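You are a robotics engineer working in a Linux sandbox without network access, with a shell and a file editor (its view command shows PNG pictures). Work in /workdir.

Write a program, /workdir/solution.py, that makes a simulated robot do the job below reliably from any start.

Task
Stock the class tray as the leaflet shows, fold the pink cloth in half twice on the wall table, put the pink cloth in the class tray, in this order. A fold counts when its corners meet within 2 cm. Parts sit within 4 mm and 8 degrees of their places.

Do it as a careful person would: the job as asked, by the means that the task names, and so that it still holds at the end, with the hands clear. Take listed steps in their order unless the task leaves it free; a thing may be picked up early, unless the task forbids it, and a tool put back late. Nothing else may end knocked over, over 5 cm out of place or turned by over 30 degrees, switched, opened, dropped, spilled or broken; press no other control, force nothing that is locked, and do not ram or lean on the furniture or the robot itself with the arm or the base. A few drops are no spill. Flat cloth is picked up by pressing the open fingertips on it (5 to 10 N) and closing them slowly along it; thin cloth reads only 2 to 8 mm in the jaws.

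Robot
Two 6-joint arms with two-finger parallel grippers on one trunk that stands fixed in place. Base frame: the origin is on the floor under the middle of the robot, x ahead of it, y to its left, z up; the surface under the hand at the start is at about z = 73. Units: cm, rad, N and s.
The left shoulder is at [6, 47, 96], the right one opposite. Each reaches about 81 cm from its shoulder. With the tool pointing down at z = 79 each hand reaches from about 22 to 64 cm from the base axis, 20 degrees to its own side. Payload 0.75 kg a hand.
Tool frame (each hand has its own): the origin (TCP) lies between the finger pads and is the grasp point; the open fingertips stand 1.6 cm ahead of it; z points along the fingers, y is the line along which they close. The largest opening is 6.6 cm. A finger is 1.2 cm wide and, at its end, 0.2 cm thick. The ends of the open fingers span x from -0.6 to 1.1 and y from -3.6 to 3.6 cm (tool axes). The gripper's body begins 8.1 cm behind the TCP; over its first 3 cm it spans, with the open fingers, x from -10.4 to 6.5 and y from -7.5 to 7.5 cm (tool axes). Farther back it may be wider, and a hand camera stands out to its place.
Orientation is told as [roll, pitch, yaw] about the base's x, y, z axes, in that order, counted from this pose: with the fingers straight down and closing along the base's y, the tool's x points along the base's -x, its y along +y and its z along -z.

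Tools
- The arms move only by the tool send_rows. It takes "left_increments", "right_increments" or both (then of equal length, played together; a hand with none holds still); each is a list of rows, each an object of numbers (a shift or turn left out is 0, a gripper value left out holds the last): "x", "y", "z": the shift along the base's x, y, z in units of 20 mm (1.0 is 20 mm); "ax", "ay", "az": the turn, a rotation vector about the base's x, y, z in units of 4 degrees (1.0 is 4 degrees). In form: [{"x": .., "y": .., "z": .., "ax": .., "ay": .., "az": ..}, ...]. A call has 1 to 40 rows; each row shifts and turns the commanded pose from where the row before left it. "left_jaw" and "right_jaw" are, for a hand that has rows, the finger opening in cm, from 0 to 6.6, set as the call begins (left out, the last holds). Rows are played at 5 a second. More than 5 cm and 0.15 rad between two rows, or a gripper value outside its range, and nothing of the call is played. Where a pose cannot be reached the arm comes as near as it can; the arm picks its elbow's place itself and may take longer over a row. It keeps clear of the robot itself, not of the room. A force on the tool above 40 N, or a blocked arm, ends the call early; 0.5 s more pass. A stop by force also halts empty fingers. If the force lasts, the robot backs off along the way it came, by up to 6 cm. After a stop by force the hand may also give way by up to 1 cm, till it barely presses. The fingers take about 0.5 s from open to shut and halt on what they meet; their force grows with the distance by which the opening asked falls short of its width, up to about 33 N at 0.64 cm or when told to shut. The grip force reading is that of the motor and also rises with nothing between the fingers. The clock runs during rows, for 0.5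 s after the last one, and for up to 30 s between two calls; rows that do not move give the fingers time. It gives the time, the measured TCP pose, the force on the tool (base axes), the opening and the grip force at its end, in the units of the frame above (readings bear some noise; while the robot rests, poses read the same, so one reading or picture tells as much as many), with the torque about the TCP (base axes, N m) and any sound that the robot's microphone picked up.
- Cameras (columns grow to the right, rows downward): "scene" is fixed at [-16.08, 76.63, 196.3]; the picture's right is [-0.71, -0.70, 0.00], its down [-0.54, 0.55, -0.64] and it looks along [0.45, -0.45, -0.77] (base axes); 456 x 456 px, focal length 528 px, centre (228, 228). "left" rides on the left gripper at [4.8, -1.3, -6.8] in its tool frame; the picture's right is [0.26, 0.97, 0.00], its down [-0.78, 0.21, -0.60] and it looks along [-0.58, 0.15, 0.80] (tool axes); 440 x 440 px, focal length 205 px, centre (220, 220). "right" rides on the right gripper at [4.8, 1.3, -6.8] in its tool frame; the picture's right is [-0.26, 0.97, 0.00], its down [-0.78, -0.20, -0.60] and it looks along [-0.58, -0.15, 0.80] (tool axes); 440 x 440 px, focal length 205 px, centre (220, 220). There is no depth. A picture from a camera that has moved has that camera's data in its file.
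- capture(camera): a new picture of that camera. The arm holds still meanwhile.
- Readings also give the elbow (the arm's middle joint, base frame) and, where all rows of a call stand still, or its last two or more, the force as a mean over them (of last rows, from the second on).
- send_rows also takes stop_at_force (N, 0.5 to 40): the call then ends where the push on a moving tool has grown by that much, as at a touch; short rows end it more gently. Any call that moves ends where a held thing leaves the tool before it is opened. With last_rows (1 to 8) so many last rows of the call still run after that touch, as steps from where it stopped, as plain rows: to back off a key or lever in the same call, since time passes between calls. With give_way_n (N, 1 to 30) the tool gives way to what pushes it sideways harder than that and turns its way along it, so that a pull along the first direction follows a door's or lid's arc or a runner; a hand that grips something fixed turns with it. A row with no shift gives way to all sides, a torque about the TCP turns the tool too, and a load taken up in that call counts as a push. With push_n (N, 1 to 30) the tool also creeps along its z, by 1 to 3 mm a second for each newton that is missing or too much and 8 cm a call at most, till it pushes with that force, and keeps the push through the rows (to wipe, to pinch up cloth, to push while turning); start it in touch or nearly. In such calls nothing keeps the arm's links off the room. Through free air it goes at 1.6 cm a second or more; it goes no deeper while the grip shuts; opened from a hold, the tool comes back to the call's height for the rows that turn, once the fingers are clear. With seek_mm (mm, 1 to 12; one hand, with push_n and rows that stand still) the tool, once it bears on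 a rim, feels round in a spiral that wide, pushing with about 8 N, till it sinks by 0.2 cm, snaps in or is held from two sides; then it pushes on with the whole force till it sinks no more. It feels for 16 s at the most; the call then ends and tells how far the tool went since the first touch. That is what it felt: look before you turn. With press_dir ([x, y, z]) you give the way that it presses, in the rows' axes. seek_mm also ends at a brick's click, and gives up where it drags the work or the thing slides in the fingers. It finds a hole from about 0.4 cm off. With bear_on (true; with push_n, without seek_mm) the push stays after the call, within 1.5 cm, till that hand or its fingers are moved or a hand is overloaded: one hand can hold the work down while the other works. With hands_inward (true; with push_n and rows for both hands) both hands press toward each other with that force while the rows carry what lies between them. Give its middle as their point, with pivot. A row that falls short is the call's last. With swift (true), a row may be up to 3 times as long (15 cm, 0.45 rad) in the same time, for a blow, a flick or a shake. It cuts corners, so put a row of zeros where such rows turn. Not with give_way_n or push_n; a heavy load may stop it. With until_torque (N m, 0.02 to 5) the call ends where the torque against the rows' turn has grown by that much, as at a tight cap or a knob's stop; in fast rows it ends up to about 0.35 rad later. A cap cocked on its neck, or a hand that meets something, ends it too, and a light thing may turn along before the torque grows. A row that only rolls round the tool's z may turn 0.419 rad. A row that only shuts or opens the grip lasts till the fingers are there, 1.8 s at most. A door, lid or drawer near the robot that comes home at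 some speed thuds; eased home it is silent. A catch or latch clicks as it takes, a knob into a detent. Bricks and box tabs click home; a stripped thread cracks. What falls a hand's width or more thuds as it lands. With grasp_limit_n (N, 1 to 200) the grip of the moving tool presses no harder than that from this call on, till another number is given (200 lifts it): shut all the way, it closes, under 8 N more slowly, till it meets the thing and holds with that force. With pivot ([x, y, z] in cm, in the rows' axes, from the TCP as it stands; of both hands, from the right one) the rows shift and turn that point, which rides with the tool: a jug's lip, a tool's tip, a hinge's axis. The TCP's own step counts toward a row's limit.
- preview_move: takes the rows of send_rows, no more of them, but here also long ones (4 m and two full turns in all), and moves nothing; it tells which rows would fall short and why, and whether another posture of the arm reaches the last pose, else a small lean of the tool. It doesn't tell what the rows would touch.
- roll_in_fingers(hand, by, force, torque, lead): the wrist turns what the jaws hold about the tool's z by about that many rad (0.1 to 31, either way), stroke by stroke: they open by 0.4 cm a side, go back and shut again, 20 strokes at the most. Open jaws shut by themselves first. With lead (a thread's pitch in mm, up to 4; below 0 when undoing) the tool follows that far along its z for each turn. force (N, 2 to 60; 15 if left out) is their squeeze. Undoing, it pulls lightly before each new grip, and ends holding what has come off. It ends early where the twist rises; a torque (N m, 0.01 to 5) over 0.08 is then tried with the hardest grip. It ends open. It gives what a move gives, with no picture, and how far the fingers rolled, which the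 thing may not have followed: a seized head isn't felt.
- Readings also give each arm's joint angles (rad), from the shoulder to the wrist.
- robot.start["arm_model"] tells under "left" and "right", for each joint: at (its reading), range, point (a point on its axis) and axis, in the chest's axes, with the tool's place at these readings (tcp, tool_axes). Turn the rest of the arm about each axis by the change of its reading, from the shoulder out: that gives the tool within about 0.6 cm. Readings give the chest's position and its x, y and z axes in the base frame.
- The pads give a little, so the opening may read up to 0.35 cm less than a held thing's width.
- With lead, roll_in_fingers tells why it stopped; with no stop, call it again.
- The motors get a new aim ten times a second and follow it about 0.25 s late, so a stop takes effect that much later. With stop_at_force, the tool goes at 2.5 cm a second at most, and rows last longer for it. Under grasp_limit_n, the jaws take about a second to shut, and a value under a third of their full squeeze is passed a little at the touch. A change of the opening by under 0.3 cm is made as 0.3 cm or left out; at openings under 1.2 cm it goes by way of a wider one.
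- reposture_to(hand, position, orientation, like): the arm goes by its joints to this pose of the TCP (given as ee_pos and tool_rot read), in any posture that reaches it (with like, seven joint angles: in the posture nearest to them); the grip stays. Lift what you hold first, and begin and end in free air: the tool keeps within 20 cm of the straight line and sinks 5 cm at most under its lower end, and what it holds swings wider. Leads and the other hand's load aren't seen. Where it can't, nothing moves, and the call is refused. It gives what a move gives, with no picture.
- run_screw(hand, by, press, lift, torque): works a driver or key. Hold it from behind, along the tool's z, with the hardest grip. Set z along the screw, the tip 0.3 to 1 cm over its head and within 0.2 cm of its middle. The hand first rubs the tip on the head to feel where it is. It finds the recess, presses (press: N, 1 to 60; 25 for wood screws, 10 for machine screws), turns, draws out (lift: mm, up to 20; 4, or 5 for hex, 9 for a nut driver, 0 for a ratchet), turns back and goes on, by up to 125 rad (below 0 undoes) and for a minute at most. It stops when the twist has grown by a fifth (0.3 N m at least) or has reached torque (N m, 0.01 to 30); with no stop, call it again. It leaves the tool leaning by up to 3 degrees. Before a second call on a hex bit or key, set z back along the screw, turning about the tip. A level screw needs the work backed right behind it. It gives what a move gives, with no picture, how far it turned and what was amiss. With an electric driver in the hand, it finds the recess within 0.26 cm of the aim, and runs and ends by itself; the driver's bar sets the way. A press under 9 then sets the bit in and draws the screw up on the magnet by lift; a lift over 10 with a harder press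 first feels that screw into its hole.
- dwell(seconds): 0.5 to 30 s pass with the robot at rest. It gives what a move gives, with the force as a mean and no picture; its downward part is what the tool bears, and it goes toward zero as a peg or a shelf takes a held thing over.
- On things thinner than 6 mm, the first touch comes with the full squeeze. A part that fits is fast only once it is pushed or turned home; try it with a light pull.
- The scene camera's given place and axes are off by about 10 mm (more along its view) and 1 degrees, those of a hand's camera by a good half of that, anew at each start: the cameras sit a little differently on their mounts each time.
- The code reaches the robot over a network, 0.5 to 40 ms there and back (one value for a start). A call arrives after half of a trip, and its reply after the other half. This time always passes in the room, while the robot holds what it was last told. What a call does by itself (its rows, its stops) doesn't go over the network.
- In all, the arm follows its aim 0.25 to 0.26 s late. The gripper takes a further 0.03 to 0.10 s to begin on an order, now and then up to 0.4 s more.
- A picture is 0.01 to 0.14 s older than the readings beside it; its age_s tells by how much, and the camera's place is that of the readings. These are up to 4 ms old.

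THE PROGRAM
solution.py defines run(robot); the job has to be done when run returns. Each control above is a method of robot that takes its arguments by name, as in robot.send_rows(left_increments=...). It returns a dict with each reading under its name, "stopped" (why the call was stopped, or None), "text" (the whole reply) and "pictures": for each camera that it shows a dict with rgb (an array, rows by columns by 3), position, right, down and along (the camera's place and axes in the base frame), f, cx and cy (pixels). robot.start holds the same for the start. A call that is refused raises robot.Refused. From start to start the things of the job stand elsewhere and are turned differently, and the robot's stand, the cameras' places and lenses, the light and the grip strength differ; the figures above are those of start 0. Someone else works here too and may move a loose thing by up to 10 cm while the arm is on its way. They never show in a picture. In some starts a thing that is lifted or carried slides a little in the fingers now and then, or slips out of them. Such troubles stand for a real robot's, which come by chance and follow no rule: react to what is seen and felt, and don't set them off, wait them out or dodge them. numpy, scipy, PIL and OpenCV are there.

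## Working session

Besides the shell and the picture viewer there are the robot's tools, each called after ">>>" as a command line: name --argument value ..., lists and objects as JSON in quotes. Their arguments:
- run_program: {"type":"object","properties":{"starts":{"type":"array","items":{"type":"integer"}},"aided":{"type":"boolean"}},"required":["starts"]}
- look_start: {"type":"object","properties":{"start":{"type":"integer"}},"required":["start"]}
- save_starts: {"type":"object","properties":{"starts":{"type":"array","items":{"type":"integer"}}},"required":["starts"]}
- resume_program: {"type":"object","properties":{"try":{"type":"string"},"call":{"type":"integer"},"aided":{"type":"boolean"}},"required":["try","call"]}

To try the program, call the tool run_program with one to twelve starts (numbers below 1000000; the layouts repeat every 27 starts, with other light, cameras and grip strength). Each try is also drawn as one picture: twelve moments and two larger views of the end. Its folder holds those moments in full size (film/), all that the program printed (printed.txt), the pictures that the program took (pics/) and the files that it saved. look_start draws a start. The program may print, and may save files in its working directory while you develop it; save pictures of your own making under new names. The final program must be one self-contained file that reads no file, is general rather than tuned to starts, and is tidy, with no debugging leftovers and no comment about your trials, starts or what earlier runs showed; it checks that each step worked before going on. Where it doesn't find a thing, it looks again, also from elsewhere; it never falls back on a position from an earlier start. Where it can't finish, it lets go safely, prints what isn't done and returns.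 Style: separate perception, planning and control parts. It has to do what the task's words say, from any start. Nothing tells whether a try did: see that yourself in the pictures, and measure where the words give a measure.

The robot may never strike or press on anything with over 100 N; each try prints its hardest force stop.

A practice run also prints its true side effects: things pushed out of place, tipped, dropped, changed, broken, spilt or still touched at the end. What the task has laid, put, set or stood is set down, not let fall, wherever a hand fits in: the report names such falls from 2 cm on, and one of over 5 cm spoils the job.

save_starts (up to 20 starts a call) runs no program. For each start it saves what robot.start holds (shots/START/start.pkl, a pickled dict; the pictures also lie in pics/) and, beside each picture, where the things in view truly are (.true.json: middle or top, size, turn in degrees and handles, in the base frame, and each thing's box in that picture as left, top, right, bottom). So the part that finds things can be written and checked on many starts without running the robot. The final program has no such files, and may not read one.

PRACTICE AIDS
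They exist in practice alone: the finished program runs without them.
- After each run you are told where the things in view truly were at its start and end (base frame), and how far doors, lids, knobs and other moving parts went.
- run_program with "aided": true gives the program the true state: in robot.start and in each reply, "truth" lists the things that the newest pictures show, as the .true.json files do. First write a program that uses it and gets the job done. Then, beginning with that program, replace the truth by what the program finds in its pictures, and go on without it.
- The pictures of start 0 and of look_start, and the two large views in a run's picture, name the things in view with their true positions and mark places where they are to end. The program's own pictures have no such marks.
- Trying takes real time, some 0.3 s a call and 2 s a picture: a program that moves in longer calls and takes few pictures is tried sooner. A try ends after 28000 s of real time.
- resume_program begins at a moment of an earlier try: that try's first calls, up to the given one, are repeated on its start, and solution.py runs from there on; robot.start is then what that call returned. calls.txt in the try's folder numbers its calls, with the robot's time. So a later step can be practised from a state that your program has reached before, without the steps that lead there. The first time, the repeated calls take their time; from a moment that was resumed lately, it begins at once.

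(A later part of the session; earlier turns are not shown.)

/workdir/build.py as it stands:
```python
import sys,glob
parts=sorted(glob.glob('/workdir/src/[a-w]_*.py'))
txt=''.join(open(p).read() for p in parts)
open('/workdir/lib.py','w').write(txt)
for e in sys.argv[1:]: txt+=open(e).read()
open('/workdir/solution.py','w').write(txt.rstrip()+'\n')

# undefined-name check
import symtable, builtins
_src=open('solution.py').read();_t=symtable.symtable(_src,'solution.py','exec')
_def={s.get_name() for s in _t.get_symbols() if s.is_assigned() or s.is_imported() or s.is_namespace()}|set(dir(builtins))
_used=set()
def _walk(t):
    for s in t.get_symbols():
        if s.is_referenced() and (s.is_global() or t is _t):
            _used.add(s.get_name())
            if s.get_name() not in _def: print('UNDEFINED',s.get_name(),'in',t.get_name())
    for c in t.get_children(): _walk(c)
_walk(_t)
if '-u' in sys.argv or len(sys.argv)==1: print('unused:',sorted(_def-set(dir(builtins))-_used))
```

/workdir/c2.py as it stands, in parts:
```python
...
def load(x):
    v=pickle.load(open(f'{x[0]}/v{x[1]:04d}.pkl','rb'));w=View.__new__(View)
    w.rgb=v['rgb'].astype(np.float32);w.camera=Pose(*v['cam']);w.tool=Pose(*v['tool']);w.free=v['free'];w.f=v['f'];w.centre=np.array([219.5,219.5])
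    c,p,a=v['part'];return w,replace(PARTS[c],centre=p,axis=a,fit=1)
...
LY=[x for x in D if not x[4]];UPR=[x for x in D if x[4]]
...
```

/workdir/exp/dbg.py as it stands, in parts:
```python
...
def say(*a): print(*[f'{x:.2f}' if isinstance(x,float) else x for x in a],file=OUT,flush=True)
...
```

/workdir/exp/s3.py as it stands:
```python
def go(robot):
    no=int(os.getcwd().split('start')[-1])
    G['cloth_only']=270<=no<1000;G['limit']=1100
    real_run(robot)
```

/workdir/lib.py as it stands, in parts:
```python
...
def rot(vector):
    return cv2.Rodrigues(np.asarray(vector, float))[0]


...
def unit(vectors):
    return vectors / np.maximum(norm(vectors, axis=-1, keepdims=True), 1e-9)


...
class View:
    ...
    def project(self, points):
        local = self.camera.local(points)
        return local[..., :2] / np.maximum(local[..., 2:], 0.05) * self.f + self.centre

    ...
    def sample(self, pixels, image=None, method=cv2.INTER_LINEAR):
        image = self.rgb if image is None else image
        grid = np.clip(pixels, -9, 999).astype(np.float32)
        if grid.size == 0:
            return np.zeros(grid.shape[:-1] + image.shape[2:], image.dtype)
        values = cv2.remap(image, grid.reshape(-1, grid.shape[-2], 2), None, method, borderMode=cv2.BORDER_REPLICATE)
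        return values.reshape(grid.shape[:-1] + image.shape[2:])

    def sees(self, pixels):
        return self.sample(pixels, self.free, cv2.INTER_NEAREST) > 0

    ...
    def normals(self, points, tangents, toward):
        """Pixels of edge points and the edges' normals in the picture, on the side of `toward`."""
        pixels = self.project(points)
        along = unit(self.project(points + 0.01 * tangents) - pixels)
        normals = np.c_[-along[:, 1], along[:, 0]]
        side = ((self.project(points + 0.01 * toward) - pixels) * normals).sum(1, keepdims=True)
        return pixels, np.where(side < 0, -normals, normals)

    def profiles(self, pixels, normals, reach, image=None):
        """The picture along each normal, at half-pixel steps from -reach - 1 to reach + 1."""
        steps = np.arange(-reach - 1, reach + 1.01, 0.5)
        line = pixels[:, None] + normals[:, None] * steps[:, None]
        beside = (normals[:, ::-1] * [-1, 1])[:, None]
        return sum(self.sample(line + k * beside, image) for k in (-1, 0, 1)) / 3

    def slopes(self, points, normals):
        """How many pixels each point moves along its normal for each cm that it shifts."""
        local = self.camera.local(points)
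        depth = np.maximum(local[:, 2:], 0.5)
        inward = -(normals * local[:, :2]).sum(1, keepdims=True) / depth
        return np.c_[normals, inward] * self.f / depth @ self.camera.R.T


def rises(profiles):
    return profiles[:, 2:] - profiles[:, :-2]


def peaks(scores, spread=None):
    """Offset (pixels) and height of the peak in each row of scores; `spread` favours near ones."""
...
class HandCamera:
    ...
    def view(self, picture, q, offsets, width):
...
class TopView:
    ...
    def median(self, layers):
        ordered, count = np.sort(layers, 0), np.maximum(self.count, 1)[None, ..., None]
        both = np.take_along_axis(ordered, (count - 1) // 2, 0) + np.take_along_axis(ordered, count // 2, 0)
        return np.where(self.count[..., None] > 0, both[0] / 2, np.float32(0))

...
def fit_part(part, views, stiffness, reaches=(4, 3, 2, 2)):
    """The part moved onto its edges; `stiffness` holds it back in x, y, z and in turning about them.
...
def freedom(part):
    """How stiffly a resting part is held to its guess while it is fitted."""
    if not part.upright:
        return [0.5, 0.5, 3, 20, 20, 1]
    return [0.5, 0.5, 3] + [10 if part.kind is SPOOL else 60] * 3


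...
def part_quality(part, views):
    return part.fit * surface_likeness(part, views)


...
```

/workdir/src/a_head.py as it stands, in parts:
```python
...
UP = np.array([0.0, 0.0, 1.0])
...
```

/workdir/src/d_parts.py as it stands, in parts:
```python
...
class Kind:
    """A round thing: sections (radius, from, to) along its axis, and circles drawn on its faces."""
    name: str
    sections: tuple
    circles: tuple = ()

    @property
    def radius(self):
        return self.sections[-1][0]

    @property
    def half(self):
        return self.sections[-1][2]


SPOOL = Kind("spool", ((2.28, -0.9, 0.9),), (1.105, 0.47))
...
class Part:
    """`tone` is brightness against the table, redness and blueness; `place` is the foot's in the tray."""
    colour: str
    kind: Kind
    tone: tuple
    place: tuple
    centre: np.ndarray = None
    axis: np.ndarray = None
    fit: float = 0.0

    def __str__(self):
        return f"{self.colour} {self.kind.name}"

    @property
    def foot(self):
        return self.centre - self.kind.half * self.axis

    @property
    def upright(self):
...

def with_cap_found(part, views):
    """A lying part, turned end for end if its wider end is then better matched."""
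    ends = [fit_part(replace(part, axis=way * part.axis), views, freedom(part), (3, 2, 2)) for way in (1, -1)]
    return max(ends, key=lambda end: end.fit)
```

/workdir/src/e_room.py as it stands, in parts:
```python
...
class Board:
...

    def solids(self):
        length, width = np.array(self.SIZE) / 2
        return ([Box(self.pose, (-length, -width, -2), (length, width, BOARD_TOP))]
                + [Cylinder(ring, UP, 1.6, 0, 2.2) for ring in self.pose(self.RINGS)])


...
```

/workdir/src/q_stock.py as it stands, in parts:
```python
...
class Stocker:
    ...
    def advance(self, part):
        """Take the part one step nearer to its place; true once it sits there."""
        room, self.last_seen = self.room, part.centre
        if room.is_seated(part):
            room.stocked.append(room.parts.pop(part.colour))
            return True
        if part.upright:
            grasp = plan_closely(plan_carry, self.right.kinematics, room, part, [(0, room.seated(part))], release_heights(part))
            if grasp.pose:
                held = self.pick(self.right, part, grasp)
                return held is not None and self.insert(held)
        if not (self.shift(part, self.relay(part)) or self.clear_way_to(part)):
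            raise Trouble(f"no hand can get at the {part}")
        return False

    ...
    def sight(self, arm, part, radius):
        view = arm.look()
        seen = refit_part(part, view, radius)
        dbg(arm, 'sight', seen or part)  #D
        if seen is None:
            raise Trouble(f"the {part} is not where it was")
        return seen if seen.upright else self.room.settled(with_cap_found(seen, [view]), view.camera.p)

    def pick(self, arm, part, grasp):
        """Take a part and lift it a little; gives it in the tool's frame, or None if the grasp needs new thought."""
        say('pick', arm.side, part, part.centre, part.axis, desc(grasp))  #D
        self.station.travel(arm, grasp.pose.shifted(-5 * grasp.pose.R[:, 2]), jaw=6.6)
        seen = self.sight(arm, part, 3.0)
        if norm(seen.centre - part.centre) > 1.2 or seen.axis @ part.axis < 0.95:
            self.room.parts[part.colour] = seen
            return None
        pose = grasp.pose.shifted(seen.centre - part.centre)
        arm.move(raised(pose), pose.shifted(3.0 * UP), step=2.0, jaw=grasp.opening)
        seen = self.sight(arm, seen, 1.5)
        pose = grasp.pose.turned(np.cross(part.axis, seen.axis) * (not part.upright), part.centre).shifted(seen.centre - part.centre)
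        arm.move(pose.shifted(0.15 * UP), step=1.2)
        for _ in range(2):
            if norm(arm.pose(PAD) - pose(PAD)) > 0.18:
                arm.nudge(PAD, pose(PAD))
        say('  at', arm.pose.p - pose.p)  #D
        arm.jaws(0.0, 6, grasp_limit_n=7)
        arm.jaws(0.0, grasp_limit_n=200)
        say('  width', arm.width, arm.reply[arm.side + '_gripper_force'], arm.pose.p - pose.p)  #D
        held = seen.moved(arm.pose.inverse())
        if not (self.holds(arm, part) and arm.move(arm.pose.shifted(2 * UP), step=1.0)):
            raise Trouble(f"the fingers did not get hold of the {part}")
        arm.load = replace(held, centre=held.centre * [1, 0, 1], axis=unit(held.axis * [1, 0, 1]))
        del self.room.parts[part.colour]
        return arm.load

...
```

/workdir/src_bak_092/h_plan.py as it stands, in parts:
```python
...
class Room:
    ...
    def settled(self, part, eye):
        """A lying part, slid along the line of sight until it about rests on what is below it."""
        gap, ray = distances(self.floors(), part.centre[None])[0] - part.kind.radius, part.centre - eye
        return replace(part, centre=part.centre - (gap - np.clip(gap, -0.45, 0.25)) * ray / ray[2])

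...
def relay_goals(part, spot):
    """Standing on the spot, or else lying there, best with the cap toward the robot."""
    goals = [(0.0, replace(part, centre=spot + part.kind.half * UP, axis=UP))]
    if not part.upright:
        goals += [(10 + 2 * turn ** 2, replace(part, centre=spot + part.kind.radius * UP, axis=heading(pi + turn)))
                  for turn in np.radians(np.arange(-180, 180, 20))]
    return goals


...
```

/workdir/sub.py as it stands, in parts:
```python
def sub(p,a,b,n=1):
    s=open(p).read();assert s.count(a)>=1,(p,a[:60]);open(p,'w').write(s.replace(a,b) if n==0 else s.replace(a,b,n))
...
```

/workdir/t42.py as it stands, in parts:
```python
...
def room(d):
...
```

View /workdir/v/m.png

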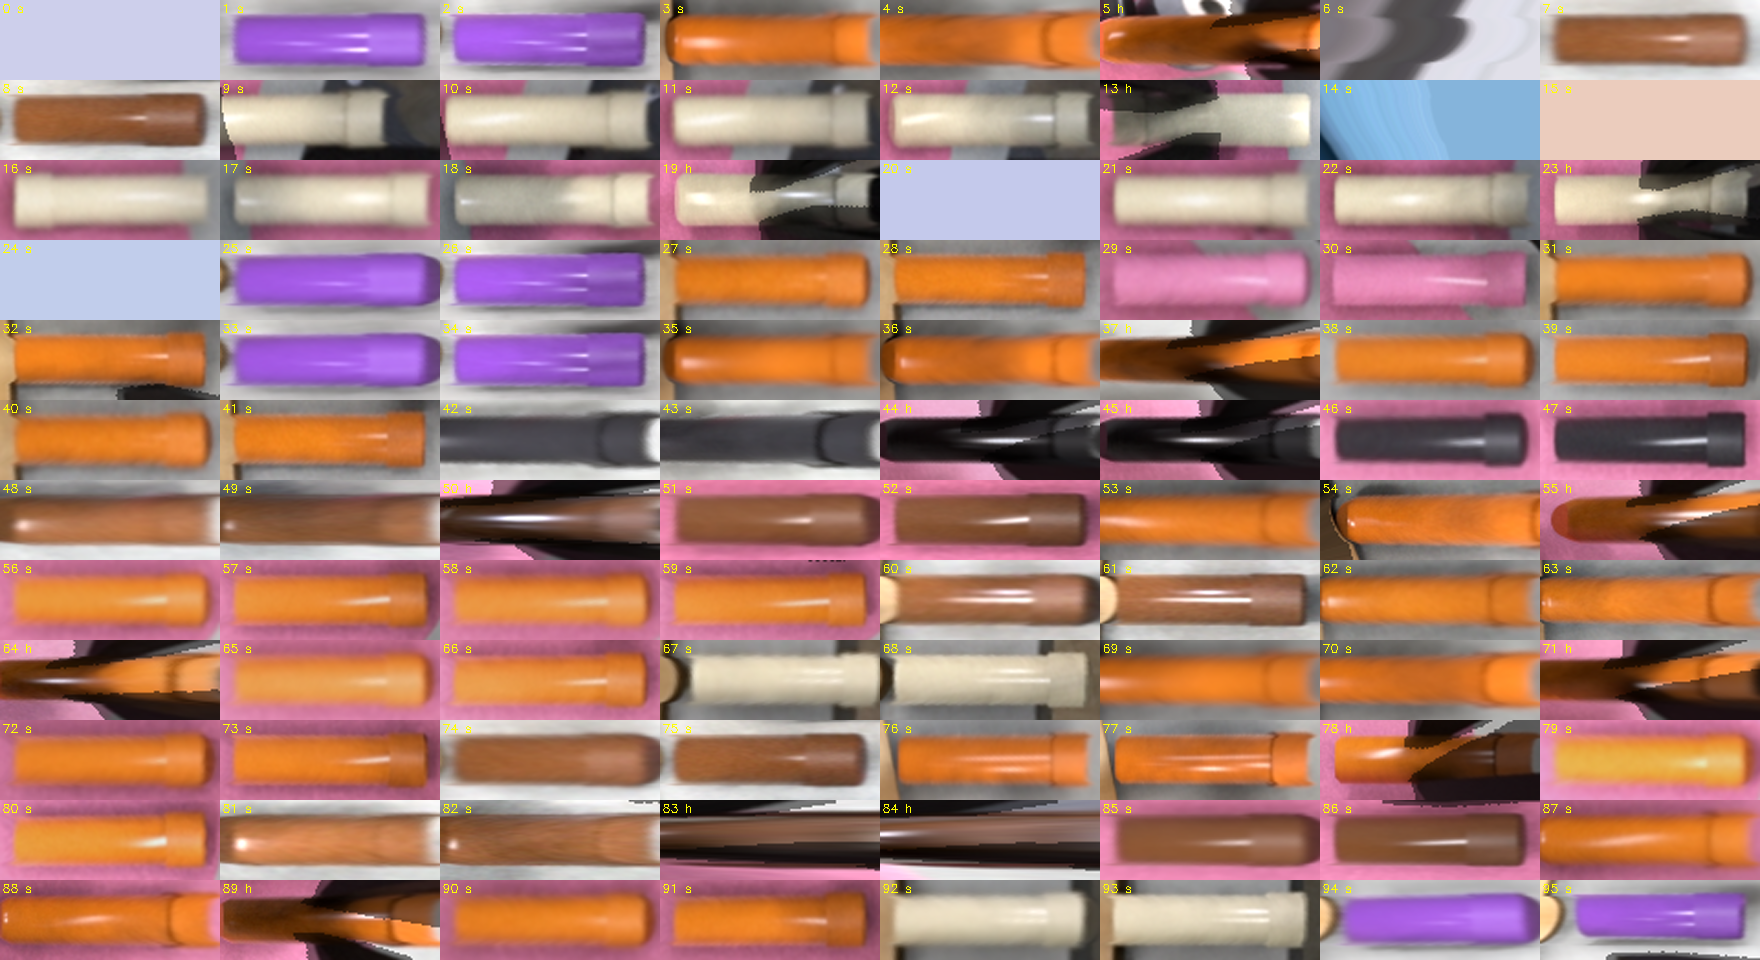

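```bash
cd /workdir; cat > c3.py <<'E'
from c2 import *
from scipy.ndimage import gaussian_filter1d as g1
def cues(part,view):
    kind=part.kind;radius,_,neck=kind.sections[0]
    away=view.camera.p-part.centre;e1=unit(away-(away@part.axis)*part.axis);e2=np.cross(part.axis,e1)
    out=[]
    for way in (1,-1):
        s=way*(neck+np.arange(-1.2,1.21,0.05))[:,None,None]*part.axis
        a=np.linspace(-0.9,0.9,11)[:,None]
        px=view.project(part.centre+s+radius*(np.cos(a)*e1+np.sin(a)*e2))
        ok=view.sees(px).mean()
        scale=norm(px[1:,5]-px[:-1,5],axis=1).mean()  # px per step
        im=np.log(view.sample(px).mean(-1)+10)
        sig=max(0.8/scale,1)
        d2=np.median(g1(im,sig,axis=0,order=2),1)*sig**2
        d1=np.median(g1(im,sig,axis=0,order=1),1)*sig
        ring=abs(d2[13:-13]).max();step=abs(d1[13:-13]).max()
        # widths
        lv=way*(neck+np.array([-1.15,-0.95,-0.75,-0.55,0.4,0.55,0.7,0.85]))[:,None]*part.axis
        W=[];S=[]
        for turn in np.array([1,-1])*acos(min(radius/norm(away-(away@part.axis)*part.axis),0.99)):
            side=np.tile(rot(part.axis*turn)@e1,(len(lv),1));P=part.centre+lv+(radius+0.05)*side
            p,n=view.normals(P,np.tile(part.axis,(len(lv),1)),side);k=(view.slopes(P,n)*side).sum(1)
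            reach=max(2,round(0.25*k.mean()))
            pr=view.profiles(p,n,reach);m,st=peaks(norm(rises(pr),axis=2)/(pr.mean((1,2))[:,None]+30),reach)
            W.append(m/k);S.append(view.sees(p))
        w=np.sum(W,0);out.append((ring,step,np.median(w[4:])-np.median(w[:4]),ok,np.mean(S),scale/0.05))
    return np.array(out)
if __name__=='__main__':
    np.set_printoptions(precision=2,suppress=True,linewidth=170)
    bad={0,6,14,15,20,24};R=[]
    X=[(x,i) for i,x in enumerate(LY) if i not in bad]+[(x,-1) for x in random.sample([x for x in UPR if x[2]=='sight'],300)+random.sample([x for x in UPR if x[2]=='held'],200)]
    for x,i in X:
        v,p=load(x);c=cues(p,v);R.append((x,i,c,part_quality(fit_part(p,[v],freedom(p),(2,)),[v]),abs(unit(v.camera.p-p.centre)@p.axis)))
    pickle.dump(R,open('cues.pkl','wb'))
    for x,i,c,q,ob in R:
        if i>=0 and x[2]=='sight': print(i,x[3][:3],'ring',100*c[:,0],'step',100*c[:,1],'w',c[:,2],'ok',c[:,3].min().round(1),'px',c[:,5].round(),f'{q:.2f} {ob:.2f}') if (c[0,0]<2*c[1,0] or c[0,2]-c[1,2]<0.08) else 0
E
time python c3.py
```

```text
7 bro ring [0.6  0.37] step [1.36 0.8 ] w [ 0.16 -0.01] ok 1.0 px [13. 13.] 0.59 0.15
8 bro ring [0.7  0.74] step [0.88 0.91] w [ 0.18 -0.03] ok 1.0 px [20. 20.] 0.51 0.19
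9 cre ring [7.6  0.24] step [22.74  0.29] w [-0.14  0.03] ok 1.0 px [13. 21.] 0.31 0.39
12 cre ring [3.41 0.21] step [5.32 0.42] w [0.15 0.13] ok 1.0 px [15. 24.] 0.61 0.31
16 cre ring [0.42 0.35] step [0.54 0.84] w [-0.04  0.18] ok 1.0 px [12. 15.] 0.64 0.17
22 cre ring [1.98 0.18] step [2.42 0.2 ] w [0.1  0.03] ok 1.0 px [17. 24.] 0.72 0.19
27 ora ring [0.67 0.72] step [1.37 0.51] w [0.27 0.02] ok 1.0 px [12. 12.] 0.44 0.32
29 pin ring [0.61 0.23] step [1.13 0.25] w [0.02 0.04] ok 1.0 px [11. 11.] 0.68 0.30
30 pin ring [0.38 0.25] step [1.25 0.35] w [ 0.2 -0. ] ok 1.0 px [19. 18.] 0.75 0.19
38 ora ring [0.56 0.28] step [1.4  0.18] w [ 0.28 -0.03] ok 1.0 px [12. 11.] 0.62 0.39
40 ora ring [0.73 0.64] step [1.67 0.43] w [0.26 0.03] ok 1.0 px [12. 12.] 0.44 0.35
41 ora ring [0.47 0.28] step [0.53 0.47] w [0.3  0.03] ok 1.0 px [19. 18.] 0.43 0.27
51 bro ring [0.39 0.26] step [1.09 0.25] w [ 0.18 -0.05] ok 1.0 px [12. 11.] 0.66 0.33
54 ora ring [0.3  0.55] step [1.2 0.6] w [-0.03 -0.08] ok 1.0 px [13. 36.] 0.67 0.68
56 ora ring [0.42 0.23] step [1.01 0.29] w [ 0.3  -0.01] ok 1.0 px [11. 11.] 0.60 0.33
60 bro ring [0.85 0.64] step [1.01 0.44] w [0.17 0.01] ok 1.0 px [12. 12.] 0.48 0.31
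61 bro ring [0.94 0.51] step [1.37 0.91] w [ 0.15 -0.  ] ok 1.0 px [19. 19.] 0.34 0.18
65 ora ring [0.39 0.26] step [0.88 0.24] w [0.23 0.04] ok 1.0 px [11. 11.] 0.63 0.38
67 cre ring [0.54 3.79] step [0.28 1.56] w [ 0.17 -0.04] ok 1.0 px [10.  9.] 0.66 0.49
68 cre ring [0.33 0.51] step [0.79 0.31] w [ 0.19 -0.  ] ok 1.0 px [17. 14.] 0.71 0.40
74 bro ring [0.81 0.57] step [2.13 0.83] w [ 0.16 -0.03] ok 1.0 px [12. 12.] 0.58 0.34
75 bro ring [0.4  0.45] step [0.92 1.15] w [ 0.19 -0.04] ok 1.0 px [20. 20.] 0.47 0.20
81 bro ring [1.39 0.42] step [1.95 0.54] w [0.11 0.03] ok 1.0 px [ 9. 11.] 0.67 0.61
90 ora ring [0.52 0.39] step [1.33 0.31] w [ 0.22 -0.01] ok 1.0 px [11. 10.] 0.54 0.40
91 ora ring [0.43 0.24] step [1.03 0.33] w [ 0.29 -0.08] ok 1.0 px [17. 17.] 0.40 0.28
92 cre ring [0.48 0.31] step [0.45 0.17] w [0.1  0.01] ok 1.0 px [10.  9.] 0.59 0.50
93 cre ring [0.28 0.35] step [0.58 0.18] w [0.14 0.02] ok 1.0 px [18. 14.] 0.58 0.49
95 pur ring [0.34 0.36] step [0.6  0.28] w [ 0.16 -0.05] ok 1.0 px [20. 20.] 0.60 0.17
99 pur ring [0.52 0.26] step [0.98 0.08] w [ 0.19 -0.05] ok 1.0 px [11. 10.] 0.70 0.40
101 bla ring [0.81 0.48] step [1.44 0.54] w [ 0.22 -0.02] ok 1.0 px [12. 11.] 0.73 0.43
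104 cre ring [0.25 0.17] step [0.61 0.26] w [0.19 0.  ] ok 1.0 px [20. 17.] 0.58 0.44
111 bro ring [0.49 0.37] step [0.9  0.67] w [ 0.17 -0.04] ok 1.0 px [19. 18.] 0.58 0.25
112 cre ring [0.42 0.16] step [0.88 0.15] w [0.08 0.02] ok 1.0 px [13. 13.] 0.81 0.16
119 ora ring [0.63 0.41] step [1.16 0.37] w [0.22 0.02] ok 1.0 px [11. 11.] 0.68 0.37
120 ora ring [0.37 0.24] step [1.02 0.22] w [ 0.25 -0.03] ok 1.0 px [18. 17.] 0.57 0.35
122 pur ring [0.3  0.18] step [0.55 0.75] w [ 0.13 -0.11] ok 1.0 px [20. 20.] 0.80 0.03
real	0m3.350s
user	0m3.021s
sys	0m0.297s
```

```bash
cd /workdir; cat > c4.py <<'E'
import pickle,numpy as np
from scipy.optimize import minimize
np.set_printoptions(precision=2,suppress=True,linewidth=170)
R=[r for r in pickle.load(open('cues.pkl','rb')) if r[3]>0.2]
def feat(r):
    c=r[2][::-1] if r[1] in(13,16) else r[2]
    f=np.c_[np.log(np.clip(c[:,0],0.003,0.012)),np.log(np.clip(c[:,1],0.003,0.015)),np.clip(c[:,2],0,0.2)*10]
    return f[0]-f[1]
G={'lying':[r for r in R if r[1]>=0 and r[0][2]=='sight'],'up':[r for r in R if r[1]<0 and r[0][2]=='sight'],'held':[r for r in R if r[0][2]=='held']}
ok=lambda r:r[2][:,3].min()>0.9 and r[2][:,4].min()>0.8
X=np.array([feat(r) for k in('lying','up') for r in G[k] if ok(r)])
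w=minimize(lambda w:np.log1p(np.exp(-X@w)).sum()+0.3*w@w,np.ones(3)).x;print(w)
for W in (w,np.array([1,0,1.]),np.array([0,1,1.]),np.array([0,0,1.])):
  print(W)
  for k,g in G.items():
    g=[r for r in g if ok(r)];e=np.array([feat(r)@W for r in g])
    if len(e): print('  ',k,len(g),'of',len(G[k]),'mean',e.mean().round(2),np.sort(e)[:14])
g=[r for r in G['up']+G['lying'] if ok(r)]
for r in sorted(g,key=lambda r:feat(r)@w)[:12]: print(r[0],feat(r),r[2][:,5],round(r[3],2),round(r[4],2))
E
python c4.py
```

```text
[ 1.36 -0.87  3.2 ]
[ 1.36 -0.87  3.2 ]
   lying 99 of 99 mean 5.36 [-1.43 -0.75 -0.44  1.26  1.42  2.82  3.02  3.03  3.14  3.48  3.7   4.11  4.15  4.33]
   up 295 of 297 mean 5.7 [-3.05 -0.52 -0.24 -0.    0.1   0.26  0.34  0.49  0.56  0.72  0.75  1.21  2.1   2.18]
[1. 0. 1.]
   lying 99 of 99 mean 2.32 [-0.6   0.54  0.93  0.94  1.07  1.1   1.3   1.34  1.42  1.5   1.54  1.64  1.71  1.73]
   up 295 of 297 mean 1.93 [-1.66 -0.53 -0.46 -0.44 -0.4  -0.23 -0.17 -0.02  0.05  0.19  0.3   0.33  0.33  0.36]
[0. 1. 1.]
   lying 99 of 99 mean 2.52 [0.14 0.7  1.03 1.15 1.26 1.26 1.32 1.44 1.52 1.57 1.63 1.66 1.66 1.74]
   up 295 of 297 mean 1.51 [-2.71 -1.49 -1.44 -1.39 -0.9  -0.84 -0.84 -0.81 -0.8  -0.76 -0.57 -0.46 -0.4  -0.39]
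[0. 0. 1.]
   lying 99 of 99 mean 1.62 [-0.29 -0.18  0.    0.15  0.59  0.73  0.78  0.87  0.87  0.91  1.13  1.23  1.23  1.24]
   up 295 of 297 mean 1.62 [-1.16 -0.41 -0.17 -0.    0.    0.    0.    0.02  0.1   0.15  0.15  0.43  0.44  0.47]
('runs/089_start1023', 453, 'sight', 'cream', np.True_) [-0.5  -1.55 -1.16] [11.09  7.78] 0.5 0.83
('runs/076_start16', 448, 'sight', 'orange', np.False_) [-0.6  0.7  0. ] [13.25 36.14] 0.67 0.68
('runs/056_start0', 920, 'sight', 'pink', np.False_) [ 0.72  1.33 -0.18] [11.46 11.35] 0.68 0.3
('runs/087_start122', 486, 'sight', 'cream', np.True_) [-0.12 -1.09 -0.41] [11.9   8.08] 0.59 0.82
('runs/052_start7', 776, 'sight', 'cream', np.False_) [ 1.39  1.61 -0.29] [13.19 21.42] 0.31 0.39
('runs/089_start1007', 512, 'sight', 'pink', np.True_) [-0.57 -0.23  0.1 ] [10.46  6.22] 0.57 0.92
('runs/056_start6', 599, 'sight', 'pink', np.True_) [-0.23 -0.36  0.  ] [13.32  8.55] 0.68 0.85
('runs/076_start16', 528, 'sight', 'cream', np.True_) [-0.44 -0.8   0.  ] [11.14  7.88] 0.4 0.84
('runs/076_start2', 528, 'sight', 'cream', np.True_) [ 0.05 -0.22  0.  ] [11.91  8.72] 0.5 0.81
('runs/056_start11', 681, 'sight', 'pink', np.True_) [-0.55 -0.72  0.15] [10.9   7.81] 0.72 0.83
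('runs/087_start130', 530, 'sight', 'pink', np.True_) [0.31 0.   0.02] [6.67 4.34] 0.63 0.94
('runs/052_start6', 991, 'sight', 'cream', np.True_) [ 0.   -1.27 -0.17] [13.11  9.13] 0.65 0.81
```

```bash
cd /workdir; sed -n 1,22p src/a_head.py; grep -n "def settled" -A12 src/e_room.py; grep -n "def is_seated" -B6 -A8 src/e_room.py; cat > e2.py <<'E'
from sub import *
f='src/d_parts.py'
sub(f,'''against the table, redness and blueness; `place` is the foot's in the tray."""''','''against the table, redness and blueness; `place` is the foot's in the tray.

    `cap` sums up what the pictures say for the axis pointing to the cap rather than away from it.
    """''')
sub(f,"    fit: float = 0.0\n","    fit: float = 0.0\n    cap: float = 0.0\n")
sub(f,"    def solids(self):\n",'''    @property
    def upside_down(self):
        return self.upright and self.cap < -2.5

    def solids(self):
''')
s=open(f).read();i=s.index('def with_cap_found')
s=s[:i]+'''def cap_signs(part, view, way):
    """How much one end looks like the cap: a line runs round the part, beyond which it is wider. NaN if it is hidden."""
    (radius, _, neck), axis = part.kind.sections[0], part.axis
    away = view.camera.p - part.centre
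    away -= (away @ axis) * axis
    levels = part.centre + way * (neck + np.linspace(-1.2, 1.2, 49))[:, None] * axis
    pixels = view.project(levels[:, None] + [radius * rot(axis * turn) @ unit(away) for turn in np.linspace(-0.9, 0.9, 11)])
    if view.sees(pixels).mean() < 0.9 or norm(away) < 0.6 * norm(view.camera.p - part.centre):
        return np.nan
    blur = max(0.8 / norm(np.diff(pixels, axis=0), axis=2).mean(), 1.0)
    bends = blur ** 2 * gaussian_filter1d(np.log(view.sample(pixels).mean(2) + 10), blur, axis=0, order=2)
    line, widths = abs(np.median(bends[13:-13], 1)).max(), 0.0
    for turn in np.array([1, -1]) * acos(radius / norm(away)):
        side = rot(axis * turn) @ unit(away)
        points = levels + (radius + 0.05) * side
        edge, normals = view.normals(points, axis, side)
        scales = view.slopes(points, normals) @ side
        reach = max(2, round(0.25 * scales.mean()))
        widths += peaks(norm(rises(view.profiles(edge, normals, reach)), axis=2), reach)[0] / scales
    return np.log(np.clip(line, 0.003, 0.012)) + np.clip(10 * (np.median(widths[32:42]) - np.median(widths[:14])), 0, 2)


def with_cap_found(part, views):
    """The part with what these views add about its cap; a lying one is turned end for end if they speak for that."""
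    if part.kind is SPOOL:
        return part
    cap = np.clip(part.cap + np.nansum([cap_signs(part, view, 1) - cap_signs(part, view, -1) for view in views]), -4, 4)
    if cap < 0 and not part.upright:
        return fit_part(replace(part, axis=-part.axis, cap=-cap), views, freedom(part), (3, 2, 2))
    return replace(part, cap=cap)


'''
open(f,'w').write(s)
sub('src/a_head.py','from scipy.optimize','from scipy.ndimage import gaussian_filter1d\nfrom scipy.optimize')
f='src/h_plan.py'
sub(f,'''    """Standing on the spot, or else lying there, best with the cap toward the robot."""
    goals = [(0.0, replace(part, centre=spot + part.kind.half * UP, axis=UP))]
    if not part.upright:''','''    """Standing on the spot, or else lying there, best with the cap toward the robot; what stands on its cap has to lie down."""
    goals = [] if part.upside_down else [(0.0, replace(part, centre=spot + part.kind.half * UP, axis=UP))]
    if part.upside_down or not part.upright:''')
f='src/q_stock.py'
sub(f,"        if part.upright:\n            grasp","        if part.upright and not part.upside_down:\n            grasp")
sub(f,"        return seen if seen.upright else self.room.settled(with_cap_found(seen, [view]), view.camera.p)",
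"        seen = with_cap_found(seen, [view])\n        say('    cap', part.cap, seen.cap, 'flipped' * bool(seen.axis @ part.axis < 0))  #D\n        return seen if seen.upright else self.room.settled(seen, view.camera.p)")
sub(f,"""        seen = self.sight(arm, part, 3.0)
        if norm(seen.centre - part.centre) > 1.2 or seen.axis @ part.axis < 0.95:
            self.room.parts[part.colour] = seen
            return None
""","""        seen = self.sight(arm, part, 3.0)
        if self.changed(part, seen, 1.2):
            return None
""")
sub(f,"""        seen = self.sight(arm, seen, 1.5)
""","""        seen = self.sight(arm, seen, 1.5)
        if self.changed(part, seen, 2.7):
            return None
""")
sub(f,"    def pick(self, arm, part, grasp):",'''    def changed(self, part, seen, shift):
        """Note a part anew if it is seen to be otherwise than the grasp was planned for."""
        if norm(seen.centre - part.centre) < shift and seen.axis @ part.axis > 0.95 and seen.upside_down == part.upside_down:
            return False
        self.room.parts[part.colour] = seen
        return True

    def pick(self, arm, part, grasp):''')
E
python e2.py; python build.py exp/dbg.py exp/s3.py; cat > c5.py <<'E'
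from c2 import *
np.set_printoptions(precision=2,suppress=True,linewidth=170)
bad={0,6,14,15,20,24}
for name,X in (('lying',[x for i,x in enumerate(LY) if i not in bad and x[2]=='sight']),('up',[x for x in UPR if x[2]=='sight'])):
    E=[]
    for x in X:
        v,p=load(x)
        if part_quality(fit_part(p,[v],freedom(p),(2,)),[v])<0.2: continue
        q=fit_part(replace(p,axis=-p.axis),[v],freedom(p),(3,2,2)) if name=='lying' else p
        E.append((cap_signs(p,v,1)-cap_signs(p,v,-1),(cap_signs(q,v,-1)-cap_signs(q,v,1))))
    E=np.array(E);print(name,len(E),np.isnan(E[:,0]).sum(),np.nanmean(E,0),np.sort(E[:,0])[:12],np.sort(E[:,1])[:12] if name=='lying' else '')
E
time python c5.py
```

```text
"""Stock the class tray as the leaflet shows, fold the pink cloth twice and lay it in the tray.

Units are cm and rad in the robot's base frame. The file has five parts: geometry, perception,
planning, control and the job itself.
"""
from collections import namedtuple
from contextlib import suppress
from copy import copy
from dataclasses import dataclass, replace
from functools import lru_cache
from itertools import product
from math import acos, atan2, ceil, cos, degrees, hypot, pi, radians, sin

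import cv2
import numpy as np
from numpy.linalg import norm
from scipy.spatial.transform import Rotation

TABLE_Z = 73.0
UP = np.array([0.0, 0.0, 1.0])
PAD = np.array([0.29, 0.0, 0.9])  # the middle of the finger pads in the tool's frame
TIP = np.array([0.29, 0.0, 1.6])  # the point between the fingertips
UNDEFINED gaussian_filter1d in cap_signsTraceback (most recent call last):
  File "/workdir/e2.py", line 49, in <module>
    sub('src/a_head.py','from scipy.optimize','from scipy.ndimage import gaussian_filter1d\nfrom scipy.optimize')
    ~~~^^^^^^^^^^^^^^^^^^^^^^^^^^^^^^^^^^^^^^^^^^^^^^^^^^^^^^^^^^^^^^^^^^^^^^^^^^^^^^^^^^^^^^^^^^^^^^^^^^^^^^^^^^
  File "/workdir/sub.py", line 2, in sub
    s=open(p).read();assert s.count(a)>=1,(p,a[:60]);open(p,'w').write(s.replace(a,b) if n==0 else s.replace(a,b,n))
                            ^^^^^^^^^^^^^
AssertionError: ('src/a_head.py', 'from scipy.optimize')
Traceback (most recent call last):
  File "/workdir/c5.py", line 10, in <module>
    E.append((cap_signs(p,v,1)-cap_signs(p,v,-1),(cap_signs(q,v,-1)-cap_signs(q,v,1))))
              ~~~~~~~~~^^^^^^^
  File "/workdir/lib.py", line 880, in cap_signs
    bends = blur ** 2 * gaussian_filter1d(np.log(view.sample(pixels).mean(2) + 10), blur, axis=0, order=2)
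                        ^^^^^^^^^^^^^^^^^
NameError: name 'gaussian_filter1d' is not defined

real	0m0.358s
user	0m0.517s
sys	0m0.012s
```

```bash
cd /workdir; python - <<'E'
s=open('e2.py').read();i=s.index("sub('src/a_head.py'")
s="from sub import *\n"+s[i:].replace("'from scipy.optimize','from scipy.ndimage import gaussian_filter1d\\nfrom scipy.optimize'","'from scipy.spatial','from scipy.ndimage import gaussian_filter1d\\nfrom scipy.spatial'")
exec(s)
E
python build.py exp/dbg.py exp/s3.py; time python c5.py; grep -n "def settled" -A10 src/*.py; grep -n "def is_seated" -B4 -A6 src/*.py; sed -n '/^def spins/,/^Move/p' src/h_plan.py
```

```text
lying 99 3 [2.26 2.19] [-1.66 -0.6   0.59  0.93  0.96  0.96  0.97  1.34  1.35  1.47  1.53  1.66] [-1.75 -0.41  0.57  0.84  0.85  0.96  1.08  1.29  1.3   1.33  1.41  1.46]
up 1006 436 [ 2. -2.] [-0.61 -0.43 -0.37 -0.3   0.    0.18  0.27  0.27  0.37  0.4   0.45  0.49] 
src/h_plan.py:57:    def settled(self, part, eye):
src/h_plan.py-58-        """A lying part, slid along the line of sight until it about rests on what is below it."""
src/h_plan.py-59-        gap, ray = distances(self.floors(), part.centre[None])[0] - part.kind.radius, part.centre - eye
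src/h_plan.py-60-        return replace(part, centre=part.centre - (gap - np.clip(gap, -0.45, 0.25)) * ray / ray[2])
src/h_plan.py-61-
src/h_plan.py-62-    def trimmed(self, margin):
src/h_plan.py-63-        """The same room with less of a margin beside the leaflet."""
src/h_plan.py-64-        room, box = copy(self), self.leaflet
src/h_plan.py-65-        if box:
src/h_plan.py-66-            room.leaflet = Box(box.pose, [0, margin, 0] - box.half, box.half - [0, margin, 0])
src/h_plan.py-67-        return room
src/h_plan.py-35-
src/h_plan.py-36-    def seated(self, part):
src/h_plan.py-37-        return replace(part, centre=self.tray.pose(part.place + part.kind.half * UP), axis=self.tray.pose.R[:, 2])
src/h_plan.py-38-
src/h_plan.py:39:    def is_seated(self, part):
src/h_plan.py-40-        miss = self.tray.pose.local(part.foot) - part.place
src/h_plan.py-41-        return norm(miss[:2]) < 0.45 and abs(miss[2]) < 0.55 and part.axis[2] > 0.985
src/h_plan.py-42-
src/h_plan.py-43-    def things(self, skip=None):
src/h_plan.py-44-        loose = [part for part in self.parts.values() if skip is None or part.colour != skip.colour]
src/h_plan.py-45-        return loose + [self.seated(part) for part in self.stocked]
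def spins(part, step=10):
    """Frames with z along the part's axis; for a lying part, only those whose x is about vertical."""
    if part.upright:
        return [axis_frame(part.axis) @ rot_z(a) for a in np.radians(np.arange(0, 360, step))]
    side = unit(np.cross(UP, part.axis))
    level = np.c_[np.cross(side, part.axis), side, part.axis]
    return [level @ rot_z(radians(a + flip)) for a in range(-20, 21, step) for flip in (0, 180)]


def grasp_poses(part, pitch, thorough):
    """Tool poses round a part, each with a cost. A lying part will turn into fingers that are a little askew."""
    height = GRIP_HEIGHT[part.kind] if abs(pitch) < 1.0 else 0.0
    shifts, skews = [0.0], [0.0]
    if thorough and not part.upright:
        height, shifts, skews = 0.0, np.array([0, -0.4, 0.4]) * part.kind.half, np.radians([0, -14, 14])
    for frame, shift, skew in product(spins(part, 5 if thorough and part.upright else 10), shifts, skews):
        axes = rot_z(skew) @ frame @ tool_axes(0, pitch)
        yield abs(shift) + 8 * abs(skew), Pose(part.centre + (height + shift) * part.axis - axes @ PAD, axes)


Move = namedtuple("Move", "cost pose opening", defaults=(np.inf, None, 0.0))
real	0m6.641s
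user	0m5.936s
sys	0m0.482s
```

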